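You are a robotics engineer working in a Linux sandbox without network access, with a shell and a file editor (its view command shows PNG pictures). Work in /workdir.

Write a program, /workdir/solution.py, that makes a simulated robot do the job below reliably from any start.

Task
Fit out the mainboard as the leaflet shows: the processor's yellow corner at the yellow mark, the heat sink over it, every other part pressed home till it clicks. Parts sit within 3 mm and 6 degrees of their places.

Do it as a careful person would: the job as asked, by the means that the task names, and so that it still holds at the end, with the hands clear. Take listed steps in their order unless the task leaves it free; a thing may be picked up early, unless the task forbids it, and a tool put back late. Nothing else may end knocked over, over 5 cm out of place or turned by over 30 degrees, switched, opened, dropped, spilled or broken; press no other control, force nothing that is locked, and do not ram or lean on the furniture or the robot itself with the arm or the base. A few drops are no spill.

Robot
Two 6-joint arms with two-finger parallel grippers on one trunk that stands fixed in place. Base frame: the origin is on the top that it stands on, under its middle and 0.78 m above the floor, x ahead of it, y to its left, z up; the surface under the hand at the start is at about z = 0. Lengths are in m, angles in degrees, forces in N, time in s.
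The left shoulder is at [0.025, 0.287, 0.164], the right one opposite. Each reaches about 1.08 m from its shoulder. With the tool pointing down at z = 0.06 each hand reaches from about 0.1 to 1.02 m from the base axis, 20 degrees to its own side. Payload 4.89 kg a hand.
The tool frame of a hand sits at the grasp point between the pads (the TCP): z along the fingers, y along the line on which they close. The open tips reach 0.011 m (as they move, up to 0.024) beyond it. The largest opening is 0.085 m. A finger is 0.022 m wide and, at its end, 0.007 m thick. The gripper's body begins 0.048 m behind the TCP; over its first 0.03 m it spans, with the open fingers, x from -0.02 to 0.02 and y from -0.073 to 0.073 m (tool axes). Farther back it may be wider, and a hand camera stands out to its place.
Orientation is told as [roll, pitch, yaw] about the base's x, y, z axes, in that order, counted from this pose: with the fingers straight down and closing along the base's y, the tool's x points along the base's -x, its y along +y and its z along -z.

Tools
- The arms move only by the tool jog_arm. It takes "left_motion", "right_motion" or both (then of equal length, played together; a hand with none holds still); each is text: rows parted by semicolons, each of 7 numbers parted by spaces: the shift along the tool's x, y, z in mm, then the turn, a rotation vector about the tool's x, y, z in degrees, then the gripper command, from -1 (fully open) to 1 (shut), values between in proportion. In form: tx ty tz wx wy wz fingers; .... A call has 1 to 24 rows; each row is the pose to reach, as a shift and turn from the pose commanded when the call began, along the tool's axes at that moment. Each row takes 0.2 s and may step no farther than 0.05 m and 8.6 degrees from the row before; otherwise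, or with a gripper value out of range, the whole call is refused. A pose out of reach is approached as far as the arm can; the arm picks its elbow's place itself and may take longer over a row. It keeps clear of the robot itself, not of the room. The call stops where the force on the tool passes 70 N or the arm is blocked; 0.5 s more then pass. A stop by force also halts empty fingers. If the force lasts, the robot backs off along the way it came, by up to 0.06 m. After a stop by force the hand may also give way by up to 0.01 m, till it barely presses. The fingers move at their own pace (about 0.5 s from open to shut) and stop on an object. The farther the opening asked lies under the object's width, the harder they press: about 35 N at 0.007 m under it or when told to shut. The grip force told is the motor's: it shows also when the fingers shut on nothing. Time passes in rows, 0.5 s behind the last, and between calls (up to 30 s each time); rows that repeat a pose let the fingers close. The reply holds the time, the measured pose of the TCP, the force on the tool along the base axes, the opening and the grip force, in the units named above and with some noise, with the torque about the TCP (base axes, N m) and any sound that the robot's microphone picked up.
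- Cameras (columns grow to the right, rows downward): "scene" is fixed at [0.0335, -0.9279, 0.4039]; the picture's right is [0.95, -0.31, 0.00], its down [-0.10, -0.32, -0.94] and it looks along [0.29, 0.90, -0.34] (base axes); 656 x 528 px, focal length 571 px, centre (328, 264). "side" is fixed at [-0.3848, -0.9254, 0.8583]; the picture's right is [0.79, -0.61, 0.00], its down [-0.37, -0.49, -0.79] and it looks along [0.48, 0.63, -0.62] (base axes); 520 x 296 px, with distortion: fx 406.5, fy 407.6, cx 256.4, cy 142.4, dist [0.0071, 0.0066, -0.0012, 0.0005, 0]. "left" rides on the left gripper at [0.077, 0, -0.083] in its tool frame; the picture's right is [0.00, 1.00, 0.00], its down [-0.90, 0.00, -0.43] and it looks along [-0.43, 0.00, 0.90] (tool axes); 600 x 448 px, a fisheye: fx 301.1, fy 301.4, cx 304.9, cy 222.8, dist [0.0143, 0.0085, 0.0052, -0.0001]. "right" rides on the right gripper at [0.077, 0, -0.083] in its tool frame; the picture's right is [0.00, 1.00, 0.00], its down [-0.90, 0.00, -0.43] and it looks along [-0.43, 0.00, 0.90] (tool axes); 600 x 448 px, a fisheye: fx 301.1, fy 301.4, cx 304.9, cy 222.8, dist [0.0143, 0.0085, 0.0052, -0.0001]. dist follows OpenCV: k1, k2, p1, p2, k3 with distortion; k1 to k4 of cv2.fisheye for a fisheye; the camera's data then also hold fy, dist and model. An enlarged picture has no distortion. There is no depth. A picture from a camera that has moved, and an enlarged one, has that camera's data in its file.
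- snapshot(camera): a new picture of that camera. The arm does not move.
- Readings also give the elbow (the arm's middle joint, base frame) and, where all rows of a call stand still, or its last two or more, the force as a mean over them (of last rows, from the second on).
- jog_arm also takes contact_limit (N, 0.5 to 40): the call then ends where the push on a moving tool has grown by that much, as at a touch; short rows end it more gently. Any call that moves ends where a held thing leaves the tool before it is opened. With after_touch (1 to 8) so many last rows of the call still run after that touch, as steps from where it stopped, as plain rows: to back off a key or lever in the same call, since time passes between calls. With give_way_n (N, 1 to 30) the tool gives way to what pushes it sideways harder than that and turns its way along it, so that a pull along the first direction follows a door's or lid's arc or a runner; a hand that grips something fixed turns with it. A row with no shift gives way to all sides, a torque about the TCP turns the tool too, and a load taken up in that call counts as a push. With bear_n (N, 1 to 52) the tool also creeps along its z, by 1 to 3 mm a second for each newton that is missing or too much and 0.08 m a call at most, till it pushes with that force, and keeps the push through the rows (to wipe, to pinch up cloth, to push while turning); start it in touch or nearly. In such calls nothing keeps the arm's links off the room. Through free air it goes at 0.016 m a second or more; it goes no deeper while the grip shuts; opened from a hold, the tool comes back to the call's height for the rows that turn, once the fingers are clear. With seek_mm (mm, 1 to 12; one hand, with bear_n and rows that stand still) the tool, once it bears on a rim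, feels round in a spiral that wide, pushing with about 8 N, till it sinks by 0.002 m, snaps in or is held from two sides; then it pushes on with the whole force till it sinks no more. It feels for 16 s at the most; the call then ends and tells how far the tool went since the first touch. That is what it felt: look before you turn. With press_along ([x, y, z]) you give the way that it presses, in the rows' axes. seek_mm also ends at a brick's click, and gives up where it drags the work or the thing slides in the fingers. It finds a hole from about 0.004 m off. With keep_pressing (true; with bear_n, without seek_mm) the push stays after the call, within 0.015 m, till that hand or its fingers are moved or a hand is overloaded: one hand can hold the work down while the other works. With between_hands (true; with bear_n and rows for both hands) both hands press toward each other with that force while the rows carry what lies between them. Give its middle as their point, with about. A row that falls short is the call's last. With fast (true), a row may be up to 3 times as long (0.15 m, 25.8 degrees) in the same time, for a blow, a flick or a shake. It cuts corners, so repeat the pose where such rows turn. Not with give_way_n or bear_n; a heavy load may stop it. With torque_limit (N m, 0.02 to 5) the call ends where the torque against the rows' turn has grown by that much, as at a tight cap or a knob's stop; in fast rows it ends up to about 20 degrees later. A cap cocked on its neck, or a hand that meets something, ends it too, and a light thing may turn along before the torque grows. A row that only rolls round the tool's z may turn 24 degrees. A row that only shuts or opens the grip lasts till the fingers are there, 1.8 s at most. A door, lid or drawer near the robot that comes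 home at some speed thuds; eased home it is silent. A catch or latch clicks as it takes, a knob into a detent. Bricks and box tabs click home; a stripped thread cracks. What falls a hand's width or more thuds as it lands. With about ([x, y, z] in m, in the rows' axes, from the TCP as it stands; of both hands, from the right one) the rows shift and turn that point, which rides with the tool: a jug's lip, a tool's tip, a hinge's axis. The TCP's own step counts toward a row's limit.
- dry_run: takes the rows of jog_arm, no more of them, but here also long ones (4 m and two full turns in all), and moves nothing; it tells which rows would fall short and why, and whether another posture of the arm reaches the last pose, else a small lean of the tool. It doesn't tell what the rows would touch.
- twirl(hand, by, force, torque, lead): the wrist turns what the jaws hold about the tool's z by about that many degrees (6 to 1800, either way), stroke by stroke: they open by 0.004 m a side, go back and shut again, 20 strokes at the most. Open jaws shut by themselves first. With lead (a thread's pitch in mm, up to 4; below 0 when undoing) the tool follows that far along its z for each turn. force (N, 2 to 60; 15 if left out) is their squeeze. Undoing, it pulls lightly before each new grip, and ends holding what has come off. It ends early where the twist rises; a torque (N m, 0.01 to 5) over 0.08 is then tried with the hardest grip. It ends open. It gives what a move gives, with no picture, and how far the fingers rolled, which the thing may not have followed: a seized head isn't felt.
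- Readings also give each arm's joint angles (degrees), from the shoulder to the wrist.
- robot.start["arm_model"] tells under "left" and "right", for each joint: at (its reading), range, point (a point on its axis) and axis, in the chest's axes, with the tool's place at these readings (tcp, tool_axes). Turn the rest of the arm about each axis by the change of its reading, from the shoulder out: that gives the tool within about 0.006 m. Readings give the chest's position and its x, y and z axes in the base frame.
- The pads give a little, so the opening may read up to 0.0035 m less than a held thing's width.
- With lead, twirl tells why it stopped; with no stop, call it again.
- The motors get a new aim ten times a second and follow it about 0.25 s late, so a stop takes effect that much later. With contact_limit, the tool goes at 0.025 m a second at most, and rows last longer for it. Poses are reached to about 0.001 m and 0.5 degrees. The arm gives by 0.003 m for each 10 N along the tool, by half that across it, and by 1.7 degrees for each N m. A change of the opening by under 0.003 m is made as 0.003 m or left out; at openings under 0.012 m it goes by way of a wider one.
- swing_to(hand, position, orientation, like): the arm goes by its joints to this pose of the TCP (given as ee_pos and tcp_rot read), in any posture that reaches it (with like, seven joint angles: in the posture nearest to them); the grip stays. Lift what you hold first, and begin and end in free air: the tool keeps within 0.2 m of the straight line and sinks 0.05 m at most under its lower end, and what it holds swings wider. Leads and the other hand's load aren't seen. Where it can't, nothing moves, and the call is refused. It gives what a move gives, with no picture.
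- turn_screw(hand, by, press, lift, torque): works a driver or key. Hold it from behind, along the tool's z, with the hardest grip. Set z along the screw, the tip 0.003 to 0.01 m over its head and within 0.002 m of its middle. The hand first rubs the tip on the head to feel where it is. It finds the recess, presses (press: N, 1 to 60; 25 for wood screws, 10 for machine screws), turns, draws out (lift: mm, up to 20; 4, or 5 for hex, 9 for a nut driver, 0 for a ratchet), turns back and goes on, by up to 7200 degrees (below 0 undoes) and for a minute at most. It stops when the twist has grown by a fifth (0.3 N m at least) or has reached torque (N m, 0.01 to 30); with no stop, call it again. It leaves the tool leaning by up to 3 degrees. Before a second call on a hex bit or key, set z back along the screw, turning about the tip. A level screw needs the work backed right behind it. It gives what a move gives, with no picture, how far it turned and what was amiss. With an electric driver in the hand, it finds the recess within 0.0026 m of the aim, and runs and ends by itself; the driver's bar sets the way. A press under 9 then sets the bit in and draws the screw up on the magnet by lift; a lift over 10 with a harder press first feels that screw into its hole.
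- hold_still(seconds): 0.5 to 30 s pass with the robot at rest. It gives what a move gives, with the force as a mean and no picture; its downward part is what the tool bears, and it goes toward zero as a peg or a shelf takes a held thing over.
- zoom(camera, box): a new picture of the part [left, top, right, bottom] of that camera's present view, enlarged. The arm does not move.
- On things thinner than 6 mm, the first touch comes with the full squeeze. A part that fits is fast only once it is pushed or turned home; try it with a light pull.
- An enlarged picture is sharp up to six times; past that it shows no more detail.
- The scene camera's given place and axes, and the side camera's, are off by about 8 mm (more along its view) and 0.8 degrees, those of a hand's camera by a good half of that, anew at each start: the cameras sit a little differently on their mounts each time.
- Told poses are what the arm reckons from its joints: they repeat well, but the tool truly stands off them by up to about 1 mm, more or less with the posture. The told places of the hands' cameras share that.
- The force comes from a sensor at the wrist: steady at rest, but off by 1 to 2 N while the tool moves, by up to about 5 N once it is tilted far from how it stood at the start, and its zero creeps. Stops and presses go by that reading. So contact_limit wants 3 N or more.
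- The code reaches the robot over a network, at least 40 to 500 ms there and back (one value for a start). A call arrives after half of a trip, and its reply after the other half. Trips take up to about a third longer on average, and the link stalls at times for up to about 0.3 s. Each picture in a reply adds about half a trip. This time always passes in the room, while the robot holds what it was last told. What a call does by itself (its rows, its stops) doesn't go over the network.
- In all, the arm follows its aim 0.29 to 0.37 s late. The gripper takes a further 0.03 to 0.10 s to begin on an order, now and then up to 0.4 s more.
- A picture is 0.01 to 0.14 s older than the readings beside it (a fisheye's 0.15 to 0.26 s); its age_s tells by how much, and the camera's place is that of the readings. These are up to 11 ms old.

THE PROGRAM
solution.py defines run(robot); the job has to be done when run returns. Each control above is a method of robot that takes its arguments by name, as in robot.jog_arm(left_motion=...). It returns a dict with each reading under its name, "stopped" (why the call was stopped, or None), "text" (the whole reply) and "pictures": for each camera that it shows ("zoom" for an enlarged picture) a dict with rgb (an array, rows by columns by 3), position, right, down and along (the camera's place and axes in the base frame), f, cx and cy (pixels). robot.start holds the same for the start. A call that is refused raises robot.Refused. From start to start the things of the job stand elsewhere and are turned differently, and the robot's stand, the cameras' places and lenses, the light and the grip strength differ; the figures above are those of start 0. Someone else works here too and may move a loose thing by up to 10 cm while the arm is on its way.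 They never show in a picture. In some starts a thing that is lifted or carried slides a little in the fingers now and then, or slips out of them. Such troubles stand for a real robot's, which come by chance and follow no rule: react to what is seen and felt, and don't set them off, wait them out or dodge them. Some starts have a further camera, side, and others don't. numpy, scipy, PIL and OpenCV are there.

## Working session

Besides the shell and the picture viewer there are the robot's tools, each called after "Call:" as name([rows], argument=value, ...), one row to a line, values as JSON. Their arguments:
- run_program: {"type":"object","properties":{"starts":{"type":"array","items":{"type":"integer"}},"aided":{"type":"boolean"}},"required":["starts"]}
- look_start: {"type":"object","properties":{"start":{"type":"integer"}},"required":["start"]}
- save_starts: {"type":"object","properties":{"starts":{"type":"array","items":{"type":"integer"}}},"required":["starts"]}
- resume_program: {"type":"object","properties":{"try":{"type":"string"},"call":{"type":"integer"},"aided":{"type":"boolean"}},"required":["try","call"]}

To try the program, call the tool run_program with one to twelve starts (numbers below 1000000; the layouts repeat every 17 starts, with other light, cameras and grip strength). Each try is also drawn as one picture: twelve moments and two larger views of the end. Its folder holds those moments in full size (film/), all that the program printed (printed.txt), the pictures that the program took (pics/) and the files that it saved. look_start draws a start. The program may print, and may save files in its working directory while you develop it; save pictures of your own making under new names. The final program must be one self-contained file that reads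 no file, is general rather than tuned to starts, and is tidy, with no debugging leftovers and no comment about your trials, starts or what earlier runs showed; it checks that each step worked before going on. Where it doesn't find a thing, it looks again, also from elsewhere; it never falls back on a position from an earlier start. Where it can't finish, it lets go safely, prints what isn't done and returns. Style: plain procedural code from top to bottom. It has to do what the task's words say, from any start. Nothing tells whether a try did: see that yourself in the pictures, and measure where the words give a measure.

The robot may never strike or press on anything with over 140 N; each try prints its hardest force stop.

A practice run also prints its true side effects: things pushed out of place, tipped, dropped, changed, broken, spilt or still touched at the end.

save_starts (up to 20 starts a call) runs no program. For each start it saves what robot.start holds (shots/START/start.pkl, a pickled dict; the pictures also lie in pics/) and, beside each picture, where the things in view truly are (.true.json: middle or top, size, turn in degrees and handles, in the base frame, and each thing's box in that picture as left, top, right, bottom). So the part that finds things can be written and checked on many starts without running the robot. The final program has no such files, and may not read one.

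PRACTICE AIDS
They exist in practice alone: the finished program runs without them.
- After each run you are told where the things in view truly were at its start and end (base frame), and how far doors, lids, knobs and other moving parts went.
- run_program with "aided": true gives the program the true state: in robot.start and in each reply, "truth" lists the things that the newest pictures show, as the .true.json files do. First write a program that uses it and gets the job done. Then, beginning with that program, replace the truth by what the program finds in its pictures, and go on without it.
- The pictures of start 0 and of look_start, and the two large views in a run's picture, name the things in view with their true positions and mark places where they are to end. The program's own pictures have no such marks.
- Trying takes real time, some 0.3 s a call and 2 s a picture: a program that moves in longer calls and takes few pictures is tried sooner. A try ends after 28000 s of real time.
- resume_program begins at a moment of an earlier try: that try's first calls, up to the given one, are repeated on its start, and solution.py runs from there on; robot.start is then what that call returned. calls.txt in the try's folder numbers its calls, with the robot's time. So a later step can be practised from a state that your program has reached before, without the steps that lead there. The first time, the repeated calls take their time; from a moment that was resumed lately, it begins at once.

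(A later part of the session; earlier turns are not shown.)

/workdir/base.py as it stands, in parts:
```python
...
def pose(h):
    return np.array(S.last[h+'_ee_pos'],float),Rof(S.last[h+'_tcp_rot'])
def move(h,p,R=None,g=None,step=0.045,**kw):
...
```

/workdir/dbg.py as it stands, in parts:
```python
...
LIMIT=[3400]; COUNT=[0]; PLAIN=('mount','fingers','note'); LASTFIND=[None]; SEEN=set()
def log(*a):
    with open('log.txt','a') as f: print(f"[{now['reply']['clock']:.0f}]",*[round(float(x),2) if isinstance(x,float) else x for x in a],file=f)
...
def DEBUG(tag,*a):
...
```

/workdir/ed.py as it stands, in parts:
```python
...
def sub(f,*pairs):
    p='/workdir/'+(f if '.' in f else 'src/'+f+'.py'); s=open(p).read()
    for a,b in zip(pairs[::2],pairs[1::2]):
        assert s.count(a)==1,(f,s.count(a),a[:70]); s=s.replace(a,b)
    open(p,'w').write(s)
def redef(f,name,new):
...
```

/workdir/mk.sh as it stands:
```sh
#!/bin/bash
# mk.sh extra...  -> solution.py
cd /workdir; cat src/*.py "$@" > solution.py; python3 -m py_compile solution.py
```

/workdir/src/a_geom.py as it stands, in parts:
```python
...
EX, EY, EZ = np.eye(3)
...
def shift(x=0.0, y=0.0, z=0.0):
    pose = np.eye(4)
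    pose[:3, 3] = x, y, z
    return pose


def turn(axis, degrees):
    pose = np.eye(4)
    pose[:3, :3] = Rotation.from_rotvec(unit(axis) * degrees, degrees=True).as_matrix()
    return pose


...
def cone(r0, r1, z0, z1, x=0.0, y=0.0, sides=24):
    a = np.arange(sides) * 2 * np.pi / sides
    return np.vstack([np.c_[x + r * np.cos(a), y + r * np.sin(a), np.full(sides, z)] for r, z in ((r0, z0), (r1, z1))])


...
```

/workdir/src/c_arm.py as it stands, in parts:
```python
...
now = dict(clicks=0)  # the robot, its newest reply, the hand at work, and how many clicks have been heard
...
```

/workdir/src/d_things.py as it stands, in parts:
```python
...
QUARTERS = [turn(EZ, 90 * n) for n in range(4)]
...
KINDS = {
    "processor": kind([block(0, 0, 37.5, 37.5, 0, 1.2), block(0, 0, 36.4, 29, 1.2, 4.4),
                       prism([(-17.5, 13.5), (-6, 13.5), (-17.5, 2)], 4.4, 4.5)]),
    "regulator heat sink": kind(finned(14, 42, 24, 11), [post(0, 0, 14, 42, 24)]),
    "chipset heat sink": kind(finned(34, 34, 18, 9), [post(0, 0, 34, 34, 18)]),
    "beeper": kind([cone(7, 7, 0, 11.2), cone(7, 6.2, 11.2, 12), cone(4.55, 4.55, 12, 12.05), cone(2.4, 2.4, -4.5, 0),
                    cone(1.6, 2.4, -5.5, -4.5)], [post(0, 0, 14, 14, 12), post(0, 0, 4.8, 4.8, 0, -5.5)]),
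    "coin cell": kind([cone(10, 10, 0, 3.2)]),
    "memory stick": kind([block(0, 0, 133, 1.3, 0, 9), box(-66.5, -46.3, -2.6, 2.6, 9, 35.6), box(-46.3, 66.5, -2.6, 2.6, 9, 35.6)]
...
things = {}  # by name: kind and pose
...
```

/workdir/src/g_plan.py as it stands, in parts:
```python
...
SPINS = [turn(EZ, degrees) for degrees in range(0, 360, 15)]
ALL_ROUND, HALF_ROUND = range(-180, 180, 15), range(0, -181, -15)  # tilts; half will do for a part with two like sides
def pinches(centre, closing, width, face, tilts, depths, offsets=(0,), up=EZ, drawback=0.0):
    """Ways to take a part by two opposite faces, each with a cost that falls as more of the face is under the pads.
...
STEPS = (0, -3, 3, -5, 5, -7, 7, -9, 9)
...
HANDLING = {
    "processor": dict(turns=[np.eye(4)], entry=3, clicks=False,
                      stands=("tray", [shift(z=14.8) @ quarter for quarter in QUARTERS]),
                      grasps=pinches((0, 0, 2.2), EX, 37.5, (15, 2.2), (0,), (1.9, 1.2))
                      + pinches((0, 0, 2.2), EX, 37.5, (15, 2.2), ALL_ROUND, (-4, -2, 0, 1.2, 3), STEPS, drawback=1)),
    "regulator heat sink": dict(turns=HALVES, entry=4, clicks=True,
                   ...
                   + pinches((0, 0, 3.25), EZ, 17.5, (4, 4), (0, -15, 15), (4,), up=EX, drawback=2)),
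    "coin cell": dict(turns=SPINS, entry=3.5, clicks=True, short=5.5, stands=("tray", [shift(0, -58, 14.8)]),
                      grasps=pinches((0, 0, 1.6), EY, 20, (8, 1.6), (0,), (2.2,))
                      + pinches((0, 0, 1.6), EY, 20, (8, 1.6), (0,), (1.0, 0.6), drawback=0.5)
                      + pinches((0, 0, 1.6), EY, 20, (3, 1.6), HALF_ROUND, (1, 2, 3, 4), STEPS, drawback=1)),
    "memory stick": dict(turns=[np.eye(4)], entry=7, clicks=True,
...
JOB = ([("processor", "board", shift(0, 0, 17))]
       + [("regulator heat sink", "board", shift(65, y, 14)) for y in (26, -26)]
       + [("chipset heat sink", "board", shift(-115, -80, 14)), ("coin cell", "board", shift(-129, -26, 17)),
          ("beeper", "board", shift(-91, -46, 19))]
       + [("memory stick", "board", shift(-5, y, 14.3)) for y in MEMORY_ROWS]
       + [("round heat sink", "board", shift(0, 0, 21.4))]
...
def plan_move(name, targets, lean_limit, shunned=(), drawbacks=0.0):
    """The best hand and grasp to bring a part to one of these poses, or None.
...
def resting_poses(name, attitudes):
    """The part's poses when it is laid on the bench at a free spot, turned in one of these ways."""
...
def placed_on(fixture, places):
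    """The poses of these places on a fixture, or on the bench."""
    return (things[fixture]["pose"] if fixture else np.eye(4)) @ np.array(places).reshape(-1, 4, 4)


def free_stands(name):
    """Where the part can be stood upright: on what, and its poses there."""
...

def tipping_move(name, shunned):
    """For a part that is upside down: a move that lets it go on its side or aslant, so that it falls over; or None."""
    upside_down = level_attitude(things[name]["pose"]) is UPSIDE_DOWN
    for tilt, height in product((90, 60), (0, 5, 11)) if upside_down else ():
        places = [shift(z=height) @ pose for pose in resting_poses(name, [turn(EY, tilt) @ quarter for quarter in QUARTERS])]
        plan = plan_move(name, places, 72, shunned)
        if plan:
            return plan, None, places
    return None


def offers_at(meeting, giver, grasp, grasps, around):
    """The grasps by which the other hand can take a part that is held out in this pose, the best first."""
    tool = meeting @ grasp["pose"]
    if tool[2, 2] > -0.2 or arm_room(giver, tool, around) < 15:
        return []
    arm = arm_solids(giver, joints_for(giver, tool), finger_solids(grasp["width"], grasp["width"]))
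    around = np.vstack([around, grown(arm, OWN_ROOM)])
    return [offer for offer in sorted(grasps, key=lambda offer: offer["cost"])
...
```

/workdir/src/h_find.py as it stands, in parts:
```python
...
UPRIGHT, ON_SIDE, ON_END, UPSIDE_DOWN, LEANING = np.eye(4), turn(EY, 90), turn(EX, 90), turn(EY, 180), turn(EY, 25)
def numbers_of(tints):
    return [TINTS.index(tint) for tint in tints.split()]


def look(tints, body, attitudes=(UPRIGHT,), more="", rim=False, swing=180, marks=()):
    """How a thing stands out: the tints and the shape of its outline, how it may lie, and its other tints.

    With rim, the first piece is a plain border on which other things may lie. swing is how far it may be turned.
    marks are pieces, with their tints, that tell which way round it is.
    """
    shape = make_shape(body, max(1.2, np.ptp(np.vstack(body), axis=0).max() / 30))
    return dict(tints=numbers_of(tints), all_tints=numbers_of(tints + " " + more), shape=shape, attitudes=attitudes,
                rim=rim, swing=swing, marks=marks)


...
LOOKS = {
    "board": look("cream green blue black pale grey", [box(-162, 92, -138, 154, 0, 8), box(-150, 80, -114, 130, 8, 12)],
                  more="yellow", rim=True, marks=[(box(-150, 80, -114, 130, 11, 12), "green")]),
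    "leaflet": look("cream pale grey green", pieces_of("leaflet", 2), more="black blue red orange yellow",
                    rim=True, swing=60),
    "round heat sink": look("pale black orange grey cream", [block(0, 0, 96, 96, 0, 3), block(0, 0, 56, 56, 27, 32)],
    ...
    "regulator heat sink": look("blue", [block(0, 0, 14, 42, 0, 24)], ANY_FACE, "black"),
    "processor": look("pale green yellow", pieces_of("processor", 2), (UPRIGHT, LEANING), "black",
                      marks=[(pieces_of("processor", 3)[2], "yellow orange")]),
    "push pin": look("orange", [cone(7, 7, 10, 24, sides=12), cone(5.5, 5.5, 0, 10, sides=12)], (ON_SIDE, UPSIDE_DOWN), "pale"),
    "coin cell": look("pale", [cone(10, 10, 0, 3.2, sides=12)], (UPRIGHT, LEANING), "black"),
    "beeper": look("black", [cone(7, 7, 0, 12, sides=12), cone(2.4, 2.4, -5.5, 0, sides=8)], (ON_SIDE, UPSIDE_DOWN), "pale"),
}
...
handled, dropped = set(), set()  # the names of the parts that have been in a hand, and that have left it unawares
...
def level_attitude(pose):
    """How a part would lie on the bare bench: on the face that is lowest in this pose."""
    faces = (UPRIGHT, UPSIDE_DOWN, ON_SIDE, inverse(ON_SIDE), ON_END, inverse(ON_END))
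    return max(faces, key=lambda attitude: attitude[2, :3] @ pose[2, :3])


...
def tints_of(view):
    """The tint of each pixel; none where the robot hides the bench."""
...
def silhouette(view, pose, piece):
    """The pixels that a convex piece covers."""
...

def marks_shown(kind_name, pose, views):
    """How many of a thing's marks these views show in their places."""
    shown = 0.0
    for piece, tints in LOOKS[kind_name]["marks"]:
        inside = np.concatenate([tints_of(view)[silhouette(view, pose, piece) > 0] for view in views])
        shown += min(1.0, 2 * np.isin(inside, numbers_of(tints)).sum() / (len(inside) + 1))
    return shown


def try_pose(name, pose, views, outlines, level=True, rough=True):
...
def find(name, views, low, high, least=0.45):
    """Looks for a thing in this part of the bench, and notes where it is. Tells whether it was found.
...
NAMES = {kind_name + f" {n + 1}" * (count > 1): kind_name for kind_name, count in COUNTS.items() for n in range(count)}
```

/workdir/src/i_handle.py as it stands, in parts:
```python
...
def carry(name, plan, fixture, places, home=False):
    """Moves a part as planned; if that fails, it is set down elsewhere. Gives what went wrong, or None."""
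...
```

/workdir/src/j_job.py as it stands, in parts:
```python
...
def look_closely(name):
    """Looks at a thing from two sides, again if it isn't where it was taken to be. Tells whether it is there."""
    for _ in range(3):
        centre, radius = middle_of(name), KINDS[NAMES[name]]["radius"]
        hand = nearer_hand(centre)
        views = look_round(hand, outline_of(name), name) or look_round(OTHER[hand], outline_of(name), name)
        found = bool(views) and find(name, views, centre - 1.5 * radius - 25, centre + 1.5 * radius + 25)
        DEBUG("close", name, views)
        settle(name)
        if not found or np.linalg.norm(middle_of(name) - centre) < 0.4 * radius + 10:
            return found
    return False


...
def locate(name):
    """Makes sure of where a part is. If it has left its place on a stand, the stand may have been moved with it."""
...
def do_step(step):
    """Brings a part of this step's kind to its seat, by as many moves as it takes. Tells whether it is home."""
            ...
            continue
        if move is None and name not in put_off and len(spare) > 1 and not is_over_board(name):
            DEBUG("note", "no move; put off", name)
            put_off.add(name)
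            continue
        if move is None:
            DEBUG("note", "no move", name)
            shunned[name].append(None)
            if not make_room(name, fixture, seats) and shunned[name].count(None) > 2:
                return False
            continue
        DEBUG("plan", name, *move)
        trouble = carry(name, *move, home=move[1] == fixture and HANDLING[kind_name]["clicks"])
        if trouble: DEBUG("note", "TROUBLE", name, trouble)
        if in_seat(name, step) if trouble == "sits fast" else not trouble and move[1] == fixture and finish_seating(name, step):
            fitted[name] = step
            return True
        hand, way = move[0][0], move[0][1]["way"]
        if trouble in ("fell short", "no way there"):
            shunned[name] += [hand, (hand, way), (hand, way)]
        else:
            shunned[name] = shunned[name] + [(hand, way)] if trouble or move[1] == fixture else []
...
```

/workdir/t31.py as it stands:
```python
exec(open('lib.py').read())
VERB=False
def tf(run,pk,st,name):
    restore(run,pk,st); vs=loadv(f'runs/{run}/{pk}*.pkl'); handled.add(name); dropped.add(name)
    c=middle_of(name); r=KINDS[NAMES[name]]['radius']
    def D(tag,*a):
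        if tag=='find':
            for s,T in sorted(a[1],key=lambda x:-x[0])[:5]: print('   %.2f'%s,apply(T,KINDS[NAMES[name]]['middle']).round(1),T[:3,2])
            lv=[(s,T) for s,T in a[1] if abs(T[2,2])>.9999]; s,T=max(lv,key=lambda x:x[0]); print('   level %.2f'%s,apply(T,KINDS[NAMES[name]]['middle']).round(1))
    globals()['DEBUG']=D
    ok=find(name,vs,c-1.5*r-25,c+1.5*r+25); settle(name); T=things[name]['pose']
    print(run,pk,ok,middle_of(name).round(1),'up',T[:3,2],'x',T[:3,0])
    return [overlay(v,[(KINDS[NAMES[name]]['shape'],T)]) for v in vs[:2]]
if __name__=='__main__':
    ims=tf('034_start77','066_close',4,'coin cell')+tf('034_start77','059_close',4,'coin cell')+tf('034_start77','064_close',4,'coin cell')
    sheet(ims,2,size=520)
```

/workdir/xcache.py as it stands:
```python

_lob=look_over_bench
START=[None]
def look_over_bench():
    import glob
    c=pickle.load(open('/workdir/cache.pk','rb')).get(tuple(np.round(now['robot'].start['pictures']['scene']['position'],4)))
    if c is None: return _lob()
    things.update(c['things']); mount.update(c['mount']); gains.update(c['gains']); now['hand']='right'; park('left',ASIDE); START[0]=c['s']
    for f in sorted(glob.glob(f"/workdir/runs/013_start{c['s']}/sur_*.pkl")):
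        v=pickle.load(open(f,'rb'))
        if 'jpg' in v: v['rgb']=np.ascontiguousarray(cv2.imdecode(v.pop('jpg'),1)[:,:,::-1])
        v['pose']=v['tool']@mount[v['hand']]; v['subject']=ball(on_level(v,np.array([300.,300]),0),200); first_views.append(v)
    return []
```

View /workdir/v/t.png

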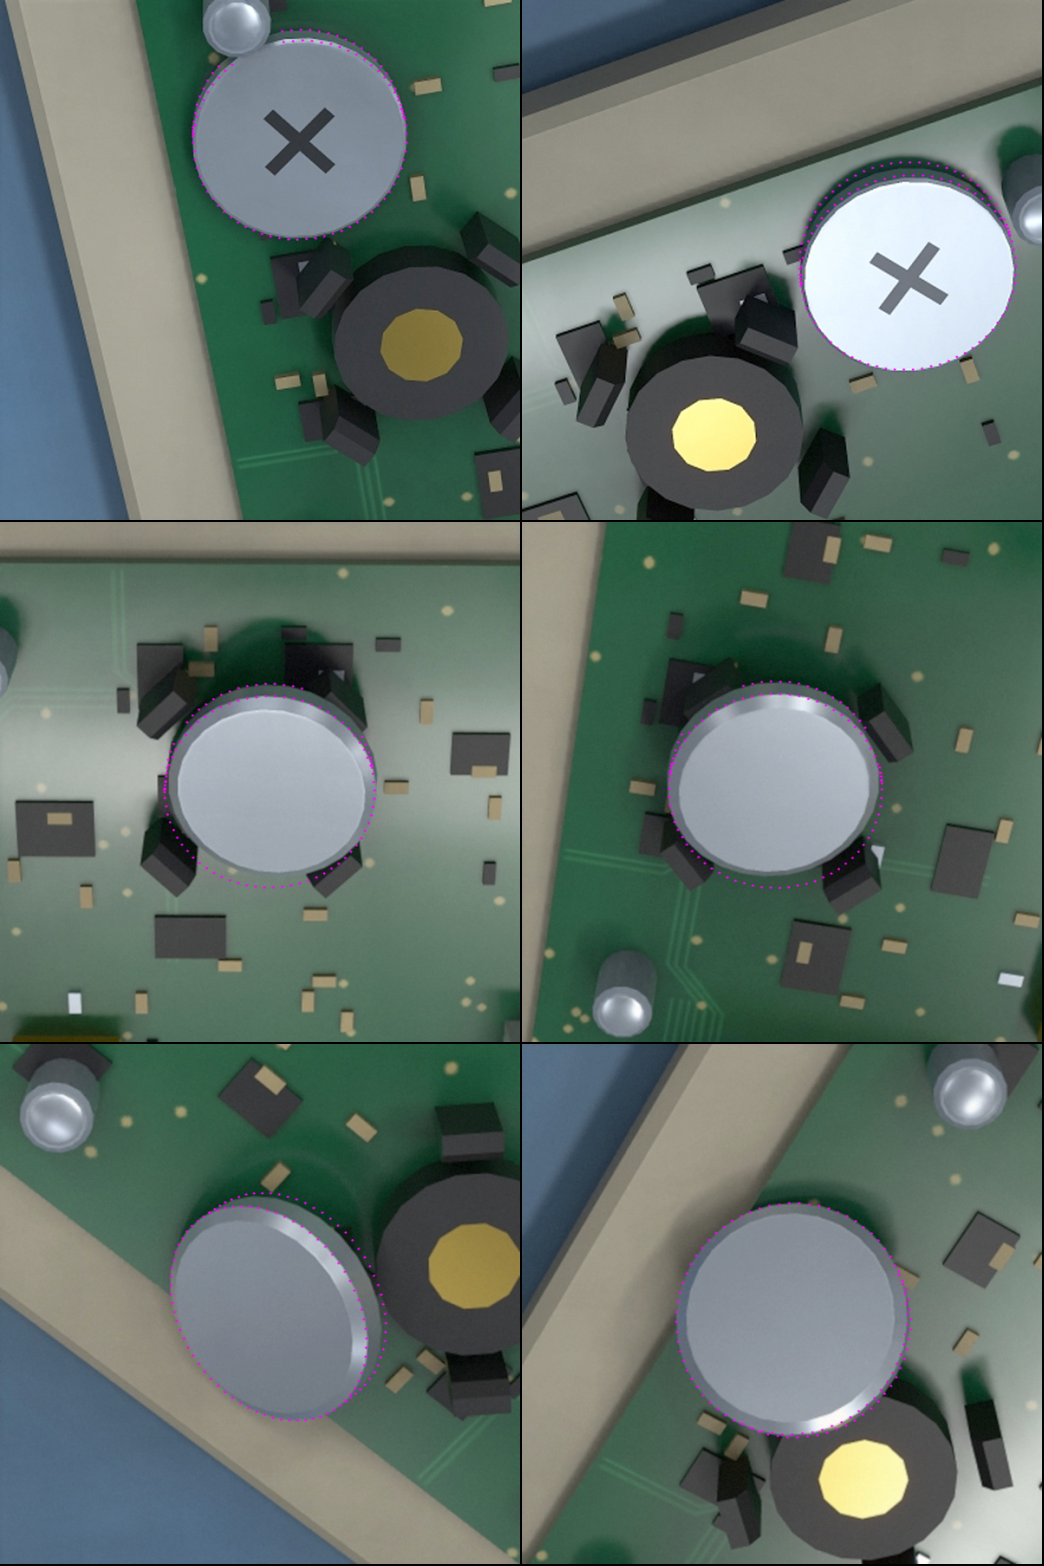

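```bash
cd /workdir && cat > e1.py <<'EOF'
from ed import *
sub('g_plan','''    "coin cell": dict(turns=SPINS, entry=3.5, clicks=True, short=5.5, stands=("tray", [shift(0, -58, 14.8)]),
                      grasps=pinches((0, 0, 1.6), EY, 20, (8, 1.6), (0,), (2.2,))
                      + pinches((0, 0, 1.6), EY, 20, (8, 1.6), (0,), (1.0, 0.6), drawback=0.5)
                      + pinches((0, 0, 1.6), EY, 20, (3, 1.6), HALF_ROUND, (1, 2, 3, 4), STEPS, drawback=1)),''',
'''    "coin cell": dict(turns=SPINS, entry=4.5, clicks=True, short=2.5, lean=50, stands=("tray", [shift(0, -58, 14.8)]),
                      grasps=pinches((0, 0, 1.6), EY, 20, (3, 1.6), (-30, -45), (2, 3), (-7, -8))
                      + pinches((0, 0, 1.6), EY, 20, (3, 1.6), HALF_ROUND, (2, 3, 4), STEPS, drawback=1)
                      + pinches((0, 0, 1.6), EY, 20, (8, 1.6), (0,), (1.0, 0.6), STEPS, drawback=3)
                      + pinches((0, 0, 1.6), EY, 20, (3, 1.6), HALF_ROUND[1:], (1,), STEPS, drawback=3)),''')
redef('g_plan','tipping_move','''def tipping_move(name, shunned):
    """For a part that is upside down: a move that lets it go on its side or aslant, so that it falls over; or None.

    A thin part may first have to be laid on its stand, where it can be taken aslant.
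    """
    if level_attitude(things[name]["pose"]) is not UPSIDE_DOWN:
        return None
    thickness = KINDS[NAMES[name]]["size"][2]
    for tilt, height in product((70, 78) if thickness < 5 else (90, 60), (0, 5, 11)):
        places = [shift(z=height) @ pose for pose in resting_poses(name, [turn(EY, tilt) @ quarter for quarter in QUARTERS])]
        plan = plan_move(name, places, 72, shunned)
        if plan:
            return plan, None, places
    stand, places = free_stands(name)
    places = [place @ shift(z=thickness) @ UPSIDE_DOWN for place in places if thickness < 5]
    plan = plan_move(name, placed_on(stand, places), 72, shunned)
    return plan and (plan, stand, places)
''')
redef('h_find','marks_shown','''def marks_shown(kind_name, pose, views):
    """How many of a thing's marks these views show in their places. A flat mark on the side turned away doesn't count."""
    shown = 0.0
    for piece, tints in LOOKS[kind_name]["marks"]:
        if np.ptp(piece[:, 2]) > 0.5 or (piece[0, 2] - KINDS[kind_name]["middle"][2]) * pose[2, 2] > 0:
            inside = np.concatenate([tints_of(view)[silhouette(view, pose, piece) > 0] for view in views])
            shown += min(1.0, 2 * np.isin(inside, numbers_of(tints)).sum() / (len(inside) + 1))
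    return shown
''')
sub('h_find','''(UPRIGHT, LEANING), "black"),
    "beeper"''','''(UPRIGHT, LEANING), "black",
                      marks=[(cone(1, 1, 3.1, 3.2), "black grey"), (cone(1, 1, 0, 0.1), "pale")]),
    "beeper"''')
sub('j_job','shunned[name].count(None) > 2','shunned[name].count(None) > 4',
'''        trouble = carry(name, *move, home=move[1] == fixture and HANDLING[kind_name]["clicks"])
''','''        upside_down = level_attitude(things[name]["pose"]) is UPSIDE_DOWN
        trouble = carry(name, *move, home=move[1] == fixture and HANDLING[kind_name]["clicks"])
        dropped.update([name] * upside_down)
''')
EOF
python3 e1.py; cat ed.py | head -20; python3 t31.py; sed -i 's/"coin cell": kind(\[cone(10, 10, 0, 3.2)\]),/"coin cell": kind([cone(9.1, 10, 0, 0.9), cone(10, 10, 0.9, 3.2)], [post(0, 0, 20, 20, 3.2)]),/' src/d_things.py; python3 t31.py; grep -n -A6 "^def cone\|^def post\|^def solid" src/*.py
```

```text
import sys
def sub(f,*pairs):
    p='/workdir/'+(f if '.' in f else 'src/'+f+'.py'); s=open(p).read()
    for a,b in zip(pairs[::2],pairs[1::2]):
        assert s.count(a)==1,(f,s.count(a),a[:70]); s=s.replace(a,b)
    open(p,'w').write(s)
def redef(f,name,new):
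    import re
    p='/workdir/'+(f if '.' in f else 'src/'+f+'.py'); s=open(p).read()
    m=re.search(r'^def '+name+r'\(.*?(?=^\S|\Z)(?<=\n)',s[0:],re.S|re.M)
    i=s.index('def '+name+'(',m.start()); j=re.search(r'\n(?=[^\s])|\Z',s[i+4:]).end()+i+4
    tail=s[j:]
    s=s[:i]+new.strip('\n')+('\n\n\n' if tail and new.strip() else '\n' if new.strip() else '')+tail
    open(p,'w').write(s)
   1.35 [258.   -3.9  13.6] [-0. -0.  1.]
   1.34 [258.   -3.9  13.6] [0. 0. 1.]
   1.32 [258.   -3.9  13.4] [-0. -0.  1.]
   1.29 [258.   -4.   13.1] [-0. -0.  1.]
   1.26 [257.9  -3.9  13.4] [-0.13  0.01  0.99]
   level 1.35 [258.   -3.9  13.6]
034_start77 066_close True [258.   -3.9  13.6] up [-0. -0.  1.] x [0.68 0.73 0.  ]
   1.02 [264.3 -23.6  20.5] [-0.19  0.25 -0.95]
   1.02 [264.4 -23.6  20.6] [-0.21  0.24 -0.95]
   0.99 [264.4 -23.7  20.4] [-0.01  0.01 -1.  ]
   0.98 [264.4 -23.7  20.4] [-0.01  0.01 -1.  ]
   0.93 [264.5 -23.7  20.3] [ 0. -0.  1.]
   level 0.99 [264.4 -23.7  20.4]
034_start77 059_close True [264.3 -23.6  20.5] up [-0.19  0.25 -0.95] x [-0.57  0.76  0.31]
   1.18 [251.6 -14.8  18.1] [ 0.39 -0.38 -0.84]
   1.18 [251.6 -14.8  18.1] [ 0.39 -0.38 -0.84]
   1.17 [251.5 -14.7  18.5] [ 0.46 -0.35 -0.82]
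   1.17 [251.5 -14.6  18.5] [ 0.45 -0.34 -0.82]
   1.09 [251.6 -14.8  18.2] [-0.4   0.38  0.84]
   level 0.84 [251.5 -14.8  18.2]
034_start77 064_close True [251.6 -14.8  18.1] up [ 0.39 -0.38 -0.84] x [ 0.61 -0.58  0.54]
   1.36 [258.1  -3.9  13.6] [-0. -0.  1.]
   1.36 [258.1  -3.9  13.6] [0. 0. 1.]
   1.33 [258.1  -3.9  13.3] [-0. -0.  1.]
   1.28 [258.1  -3.9  13.1] [-0. -0.  1.]
   1.25 [258.   -3.9  13. ] [-0.18  0.05  0.98]
   level 1.36 [258.1  -3.9  13.6]
034_start77 066_close True [258.1  -3.9  13.6] up [-0. -0.  1.] x [0.29 0.96 0.  ]
   1.12 [264.1 -23.4  20.2] [-0.15  0.13 -0.98]
   1.12 [264.1 -23.4  20.2] [-0.15  0.13 -0.98]
   1.04 [264.  -23.3  19.5] [ 0.16 -0.12  0.98]
   1.03 [264.4 -23.6  20.9] [-0.22  0.24 -0.95]
   1.03 [264.4 -23.6  20.9] [-0.21  0.24 -0.95]
   level 0.99 [264.2 -23.4  20.3]
034_start77 059_close True [264.1 -23.4  20.2] up [-0.15  0.13 -0.98] x [-0.75  0.63  0.2 ]
   1.24 [251.3 -14.5  18.8] [ 0.42 -0.36 -0.83]
   1.23 [251.3 -14.5  18.8] [ 0.4  -0.37 -0.84]
   1.23 [251.3 -14.5  18.8] [ 0.4  -0.37 -0.84]
   1.22 [251.3 -14.5  18.8] [ 0.42 -0.35 -0.84]
   1.16 [251.6 -14.8  18.1] [-0.4   0.37  0.84]
   level 0.85 [251.4 -14.6  18.1]
034_start77 064_close True [251.3 -14.5  18.8] up [ 0.42 -0.36 -0.83] x [ 0.63 -0.55  0.55]
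src/a_geom.py:90:def cone(r0, r1, z0, z1, x=0.0, y=0.0, sides=24):
src/a_geom.py-91-    a = np.arange(sides) * 2 * np.pi / sides
src/a_geom.py-92-    return np.vstack([np.c_[x + r * np.cos(a), y + r * np.sin(a), np.full(sides, z)] for r, z in ((r0, z0), (r1, z1))])
src/a_geom.py-93-
src/a_geom.py-94-
src/a_geom.py-95-def prism(outline, z0, z1):
src/a_geom.py-96-    return np.array([[x, y, z] for x, y in outline for z in (z0, z1)], float)
--
src/c_arm.py:7:def solid(x0, x1, y0, y1, z0, z1, radius=0.0):
src/c_arm.py-8-    low, high = np.array([x0, y0, z0], float), np.array([x1, y1, z1], float)
src/c_arm.py-9-    return np.r_[(low + high) / 2, np.eye(3).ravel(), np.abs(high - low) / 2, radius]
src/c_arm.py-10-
src/c_arm.py-11-
src/c_arm.py:12:def post(x, y, length, width, top, foot=0.0):
src/c_arm.py-13-    return solid(x - length / 2, x + length / 2, y - width / 2, y + width / 2, foot, top)
src/c_arm.py-14-
src/c_arm.py-15-
src/c_arm.py-16-def rod(a, b, radius):
src/c_arm.py-17-    axes = frame(a, np.array([0.6, 0.7, 0.4]), b - a)[:3, :3].T
src/c_arm.py-18-    return np.r_[(a + b) / 2, axes.ravel(), 0, 0, np.linalg.norm(b - a) / 2, radius]
--
src/d_things.py:126:def solids_of(name):
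src/d_things.py-127-    return carried(things[name]["pose"], KINDS[things[name]["kind"]]["solids"])
src/d_things.py-128-
src/d_things.py-129-
src/d_things.py-130-def middle_of(name):
src/d_things.py-131-    return apply(things[name]["pose"], KINDS[things[name]["kind"]]["middle"])
src/d_things.py-132-
```

```bash
cd /workdir && grep -h "find coin cell" runs/0[123]*/log.txt | sed 's/^\[[0-9]*\] //' | sort | uniq -c | sort -k5 | tail -40; grep -h "close_coincell" runs/0[23]*/log.txt | sed 's/.*close_coincell [0-9]* \[//; s/,.*//' | sort | uniq -c | head -20
```

```text
      2 find coin cell [0.0, 0.0, 0.0]
      1 find coin cell [0.01, 0.01, 0.01]
      1 find coin cell [0.02, 0.01, 0.0]
      1 find coin cell [0.02, 0.02, 0.0]
      1 find coin cell [0.03, 0.0, 0.0]
      1 find coin cell [0.04, 0.03, 0.0]
      1 find coin cell [0.07, 0.04, 0.03]
      1 find coin cell [0.1, 0.1, 0.08]
      1 find coin cell [0.12, 0.12, 0.12]
      1 find coin cell [0.21, 0.21, 0.19]
      1 find coin cell [0.29, 0.25, 0.23]
      1 find coin cell [0.31, 0.31, 0.31]
      1 find coin cell [0.31, 0.31, 0.3]
      1 find coin cell [0.32, 0.3, 0.29]
      1 find coin cell [0.32, 0.32, 0.31]
      1 find coin cell [0.38, 0.33, 0.32]
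      1 find coin cell [0.38, 0.37, 0.36]
      1 find coin cell [0.42, 0.42, 0.39]
      1 find coin cell [0.46, 0.45, 0.44]
      1 find coin cell [0.46, 0.46, 0.46]
      1 find coin cell [0.49, 0.49, 0.49]
      1 find coin cell [0.51, 0.51, 0.5]
      2 0.0
      1 0.01
      1 0.02
      1 0.07
      1 0.1
      1 0.21
      1 0.29
      2 0.38
      1 0.42
      2 0.46
      1 0.49
      1 0.51
      1 0.55
      1 0.56
      1 0.61
      1 0.74
      1 0.77
      1 0.82
      1 0.83
      1 0.84
```

```bash
cd /workdir && cat > e1.py <<'EOF'
from ed import *
sub('h_find','rim=False, swing=180, marks=()):','rim=False, swing=180, marks=(), least=0.45):',
'''    marks are pieces, with their tints, that tell which way round it is.
''','''    marks are pieces, with their tints, that tell which way round it is. least is the score it needs in a close look.
''','rim=rim, swing=swing, marks=marks)','rim=rim, swing=swing, marks=marks, least=least)',
'''(cone(1, 1, 0, 0.1), "pale")]),''','''(cone(1, 1, 0, 0.1), "pale")], least=0.62),''')
sub('j_job','''        found = bool(views) and find(name, views, centre - 1.5 * radius - 25, centre + 1.5 * radius + 25)
''','''        reach = 1.5 * radius + 25
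        found = bool(views) and find(name, views, centre - reach, centre + reach, LOOKS[NAMES[name]]["least"])
''')
EOF
python3 e1.py; cat > x5.py <<'EOF'

def run(robot):
    now.update(robot=robot, reply=robot.start, hand=None); LIMIT[0]=700
    look_over_bench(); name='processor' if START[0] in (2,4) else 'coin cell'; step=[s for s in JOB if s[0]==name][0]
    locate(name); th=KINDS[name]['size'][2]
    real=things[name]['pose']; things[name]['pose']=real@shift(z=th)@UPSIDE_DOWN
    move=tipping_move(name,[]); DEBUG('plan',name,*move)
    log('flip',carry(name,*move)); dropped.add(name)
    if name=='processor':
        log('located',locate(name)); return
    log('RESULT',do_step(step))
EOF
./mk.sh dbg.py xcache.py x5.py
```

```text
(no output)
```

Call:
run_program(starts=[0,2,3,4,6], aided=true)

```text
start 0: the program ran to its end; ended at 538 s after 269 calls; force stops 0; side effects: none; picture: runs/036_start0/film.png
truly, at the start (base frame, m): processor middle [0.288, -0.214, 0.017], turned -89.0 degrees; round heat sink middle [0.526, -0.253, 0.018], turned -93.0 degrees; chipset heat sink middle [0.309, -0.4, 0.013], turned -123.0 degrees; regulator heat sink middle [0.339, -0.17, 0.012], turned 10.0 degrees; regulator heat sink middle [0.335, -0.263, 0.015], turned 88.0 degrees; coin cell middle [0.289, -0.272, 0.017], turned -89.0 degrees; beeper middle [0.634, -0.313, 0.007], turned 167.0 degrees; red memory stick middle [0.233, 0.27, 0.026], turned -76.0 degrees; red memory stick middle [0.24, 0.244, 0.026], turned -76.0 degrees; red memory stick middle [0.246, 0.218, 0.026], turned -76.0 degrees; red memory stick middle [0.253, 0.192, 0.026], turned -76.0 degrees; push pin middle [0.372, -0.452, 0.007], turned -112.0 degrees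; push pin middle [0.21, -0.436, 0.007], turned -57.0 degrees; push pin middle [0.509, -0.155, 0.007], turned -125.0 degrees; push pin middle [0.449, -0.172, 0.007], turned 117.0 degrees; processor fan middle [0.491, -0.385, 0.008], turned 95.0 degrees
truly, at the end (base frame, m): processor middle [0.288, -0.214, 0.017], turned -89.0 degrees; round heat sink middle [0.526, -0.253, 0.018], turned -93.0 degrees; chipset heat sink middle [0.309, -0.4, 0.013], turned -123.0 degrees; regulator heat sink middle [0.339, -0.17, 0.012], turned 10.0 degrees; regulator heat sink middle [0.16, -0.03, 0.007], turned 135.0 degrees; coin cell middle [0.266, -0.026, 0.019], turned -146.0 degrees; beeper middle [0.634, -0.313, 0.007], turned 167.0 degrees; red memory stick middle [0.233, 0.27, 0.026], turned -76.0 degrees; red memory stick middle [0.24, 0.244, 0.026], turned -76.0 degrees; red memory stick middle [0.246, 0.218, 0.026], turned -76.0 degrees; red memory stick middle [0.253, 0.192, 0.026], turned -76.0 degrees; push pin middle [0.372, -0.452, 0.007], turned -112.0 degrees; push pin middle [0.21, -0.436, 0.007], turned -57.0 degrees; push pin middle [0.509, -0.155, 0.007], turned -125.0 degrees; push pin middle [0.449, -0.172, 0.007], turned 117.0 degrees; processor fan middle [0.491, -0.385, 0.008], turned 95.0 degrees

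start 2: the program ran to its end; ended at 53 s after 38 calls; force stops 0; side effects: none; picture: runs/036_start2/film.png
truly, at the start (base frame, m): processor middle [0.28, -0.222, 0.017], turned -90.0 degrees; round heat sink middle [0.485, -0.245, 0.018], turned -90.0 degrees; chipset heat sink middle [0.28, -0.35, 0.017], turned -90.0 degrees; regulator heat sink middle [0.341, -0.176, 0.012], turned -65.0 degrees; regulator heat sink middle [0.423, -0.326, 0.011], turned -163.0 degrees; coin cell middle [0.28, -0.28, 0.017], turned -90.0 degrees; beeper middle [0.528, -0.127, 0.007], turned 13.0 degrees; red memory stick middle [0.198, 0.268, 0.026], turned -78.0 degrees; red memory stick middle [0.204, 0.242, 0.026], turned -78.0 degrees; red memory stick middle [0.209, 0.215, 0.026], turned -78.0 degrees; red memory stick middle [0.215, 0.189, 0.026], turned -78.0 degrees; push pin middle [0.335, -0.428, 0.007], turned 121.0 degrees; push pin middle [0.43, -0.277, 0.007], turned 177.0 degrees; push pin middle [0.577, -0.356, 0.007], turned 169.0 degrees; push pin middle [0.241, -0.137, 0.017], turned 0.0 degrees; processor fan middle [0.642, -0.23, 0.008], turned 23.0 degrees
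truly, at the end (base frame, m): processor middle [0.16, -0.091, 0.002], turned -90.0 degrees; round heat sink middle [0.485, -0.245, 0.018], turned -90.0 degrees; chipset heat sink middle [0.28, -0.35, 0.017], turned -90.0 degrees; regulator heat sink middle [0.341, -0.176, 0.012], turned -65.0 degrees; regulator heat sink middle [0.423, -0.326, 0.011], turned -163.0 degrees; coin cell middle [0.28, -0.28, 0.017], turned -90.0 degrees; beeper middle [0.528, -0.127, 0.007], turned 13.0 degrees; red memory stick middle [0.198, 0.268, 0.026], turned -78.0 degrees; red memory stick middle [0.204, 0.242, 0.026], turned -78.0 degrees; red memory stick middle [0.209, 0.215, 0.026], turned -78.0 degrees; red memory stick middle [0.215, 0.189, 0.026], turned -78.0 degrees; push pin middle [0.335, -0.428, 0.007], turned 121.0 degrees; push pin middle [0.43, -0.277, 0.007], turned 177.0 degrees; push pin middle [0.577, -0.356, 0.007], turned 169.0 degrees; push pin middle [0.241, -0.137, 0.017], turned 0.0 degrees; processor fan middle [0.642, -0.23, 0.008], turned 23.0 degrees

start 3: the program ran to its end; ended at 688 s after 340 calls; force stops 0; side effects: none; picture: runs/036_start3/film.png
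truly, at the start (base frame, m): processor middle [0.28, -0.272, 0.017], turned -90.0 degrees; round heat sink middle [0.504, -0.301, 0.018], turned -54.0 degrees; chipset heat sink middle [0.127, -0.291, 0.009], turned 59.0 degrees; regulator heat sink middle [0.324, -0.223, 0.007], turned -1.0 degrees; regulator heat sink middle [0.331, -0.38, 0.02], turned -90.0 degrees; coin cell middle [0.28, -0.33, 0.017], turned -90.0 degrees; beeper middle [0.167, -0.374, 0.007], turned 23.0 degrees; red memory stick middle [0.233, 0.239, 0.026], turned -78.0 degrees; red memory stick middle [0.239, 0.213, 0.026], turned -78.0 degrees; red memory stick middle [0.244, 0.186, 0.026], turned -78.0 degrees; red memory stick middle [0.249, 0.16, 0.026], turned -78.0 degrees; push pin middle [0.212, -0.287, 0.007], turned 150.0 degrees; push pin middle [0.521, -0.409, 0.007], turned 104.0 degrees; push pin middle [0.445, -0.415, 0.007], turned 47.0 degrees; push pin middle [0.334, -0.275, 0.015], turned 115.0 degrees; processor fan middle [0.396, -0.514, 0.008], turned -127.0 degrees
truly, at the end (base frame, m): processor middle [0.16, -0.03, 0.002], turned -90.0 degrees; round heat sink middle [0.504, -0.301, 0.018], turned -54.0 degrees; chipset heat sink middle [0.127, -0.291, 0.009], turned 59.0 degrees; regulator heat sink middle [0.324, -0.223, 0.007], turned -1.0 degrees; regulator heat sink middle [0.331, -0.38, 0.02], turned -90.0 degrees; coin cell middle [0.266, -0.076, 0.019], turned 10.0 degrees; beeper middle [0.167, -0.374, 0.007], turned 23.0 degrees; red memory stick middle [0.233, 0.239, 0.026], turned -78.0 degrees; red memory stick middle [0.239, 0.213, 0.026], turned -78.0 degrees; red memory stick middle [0.244, 0.186, 0.026], turned -78.0 degrees; red memory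 stick middle [0.249, 0.16, 0.026], turned -78.0 degrees; push pin middle [0.212, -0.287, 0.007], turned 150.0 degrees; push pin middle [0.521, -0.409, 0.007], turned 104.0 degrees; push pin middle [0.445, -0.415, 0.007], turned 47.0 degrees; push pin middle [0.335, -0.274, 0.015], turned 25.0 degrees; processor fan middle [0.396, -0.514, 0.008], turned -127.0 degrees

start 4: the program ran to its end; ended at 49 s after 38 calls; force stops 0; side effects: none; picture: runs/036_start4/film.png
truly, at the start (base frame, m): processor middle [0.28, -0.222, 0.017], turned -90.0 degrees; round heat sink middle [0.471, -0.227, 0.018], turned -90.0 degrees; chipset heat sink middle [0.117, -0.258, 0.009], turned 144.0 degrees; regulator heat sink middle [0.185, -0.105, 0.007], turned -10.0 degrees; regulator heat sink middle [0.331, -0.33, 0.02], turned -90.0 degrees; coin cell middle [0.28, -0.28, 0.017], turned -90.0 degrees; beeper middle [0.465, -0.396, 0.007], turned 173.0 degrees; red memory stick middle [0.32, 0.285, 0.026], turned -88.0 degrees; red memory stick middle [0.321, 0.258, 0.026], turned -88.0 degrees; red memory stick middle [0.322, 0.231, 0.026], turned -88.0 degrees; red memory stick middle [0.323, 0.204, 0.026], turned -88.0 degrees; push pin middle [0.099, -0.061, 0.007], turned -3.0 degrees; push pin middle [0.574, -0.401, 0.007], turned -108.0 degrees; push pin middle [0.534, -0.315, 0.007], turned 145.0 degrees; push pin middle [0.513, -0.366, 0.007], turned -27.0 degrees; processor fan middle [0.33, -0.436, 0.008], turned -84.0 degrees
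truly, at the end (base frame, m): processor middle [0.185, -0.165, 0.002], turned -91.0 degrees; round heat sink middle [0.471, -0.227, 0.018], turned -90.0 degrees; chipset heat sink middle [0.117, -0.258, 0.009], turned 144.0 degrees; regulator heat sink middle [0.185, -0.105, 0.007], turned -10.0 degrees; regulator heat sink middle [0.331, -0.33, 0.02], turned -90.0 degrees; coin cell middle [0.28, -0.28, 0.017], turned -90.0 degrees; beeper middle [0.465, -0.396, 0.007], turned 173.0 degrees; red memory stick middle [0.32, 0.285, 0.026], turned -88.0 degrees; red memory stick middle [0.321, 0.258, 0.026], turned -88.0 degrees; red memory stick middle [0.322, 0.231, 0.026], turned -88.0 degrees; red memory stick middle [0.323, 0.204, 0.026], turned -88.0 degrees; push pin middle [0.099, -0.061, 0.007], turned -3.0 degrees; push pin middle [0.574, -0.401, 0.007], turned -108.0 degrees; push pin middle [0.534, -0.315, 0.007], turned 145.0 degrees; push pin middle [0.513, -0.366, 0.007], turned -27.0 degrees; processor fan middle [0.33, -0.436, 0.008], turned -84.0 degrees

start 6: the program ran to its end; ended at 549 s after 260 calls; force stops 0; side effects: none; picture: runs/036_start6/film.png
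truly, at the start (base frame, m): processor middle [0.243, -0.289, 0.017], turned -88.0 degrees; round heat sink middle [0.55, -0.248, 0.018], turned -80.0 degrees; chipset heat sink middle [0.2, -0.405, 0.013], turned -180.0 degrees; regulator heat sink middle [0.292, -0.273, 0.015], turned -89.0 degrees; regulator heat sink middle [0.37, -0.438, 0.015], turned 54.0 degrees; coin cell middle [0.245, -0.347, 0.017], turned -88.0 degrees; beeper middle [0.199, -0.207, 0.007], turned -114.0 degrees; red memory stick middle [0.26, 0.251, 0.026], turned -87.0 degrees; red memory stick middle [0.261, 0.224, 0.026], turned -87.0 degrees; red memory stick middle [0.262, 0.197, 0.026], turned -87.0 degrees; red memory stick middle [0.263, 0.17, 0.026], turned -87.0 degrees; push pin middle [0.175, -0.292, 0.007], turned 121.0 degrees; push pin middle [0.107, -0.091, 0.007], turned -170.0 degrees; push pin middle [0.388, -0.219, 0.007], turned 148.0 degrees; push pin middle [0.483, -0.52, 0.007], turned 119.0 degrees; processor fan middle [0.427, -0.299, 0.008], turned 60.0 degrees
truly, at the end (base frame, m): processor middle [0.41, 0.169, 0.002], turned -45.0 degrees; round heat sink middle [0.55, -0.248, 0.018], turned -80.0 degrees; chipset heat sink middle [0.2, -0.405, 0.013], turned -180.0 degrees; regulator heat sink middle [0.292, -0.273, 0.015], turned -89.0 degrees; regulator heat sink middle [0.37, -0.438, 0.015], turned 54.0 degrees; coin cell middle [0.216, -0.076, 0.019], turned 8.0 degrees; beeper middle [0.199, -0.207, 0.007], turned -114.0 degrees; red memory stick middle [0.26, 0.251, 0.026], turned -87.0 degrees; red memory stick middle [0.261, 0.224, 0.026], turned -87.0 degrees; red memory stick middle [0.262, 0.197, 0.026], turned -87.0 degrees; red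 memory stick middle [0.263, 0.17, 0.026], turned -87.0 degrees; push pin middle [0.175, -0.292, 0.007], turned 121.0 degrees; push pin middle [0.107, -0.091, 0.007], turned -170.0 degrees; push pin middle [0.388, -0.219, 0.007], turned 148.0 degrees; push pin middle [0.483, -0.52, 0.007], turned 119.0 degrees; processor fan middle [0.427, -0.299, 0.008], turned 60.0 degrees
```

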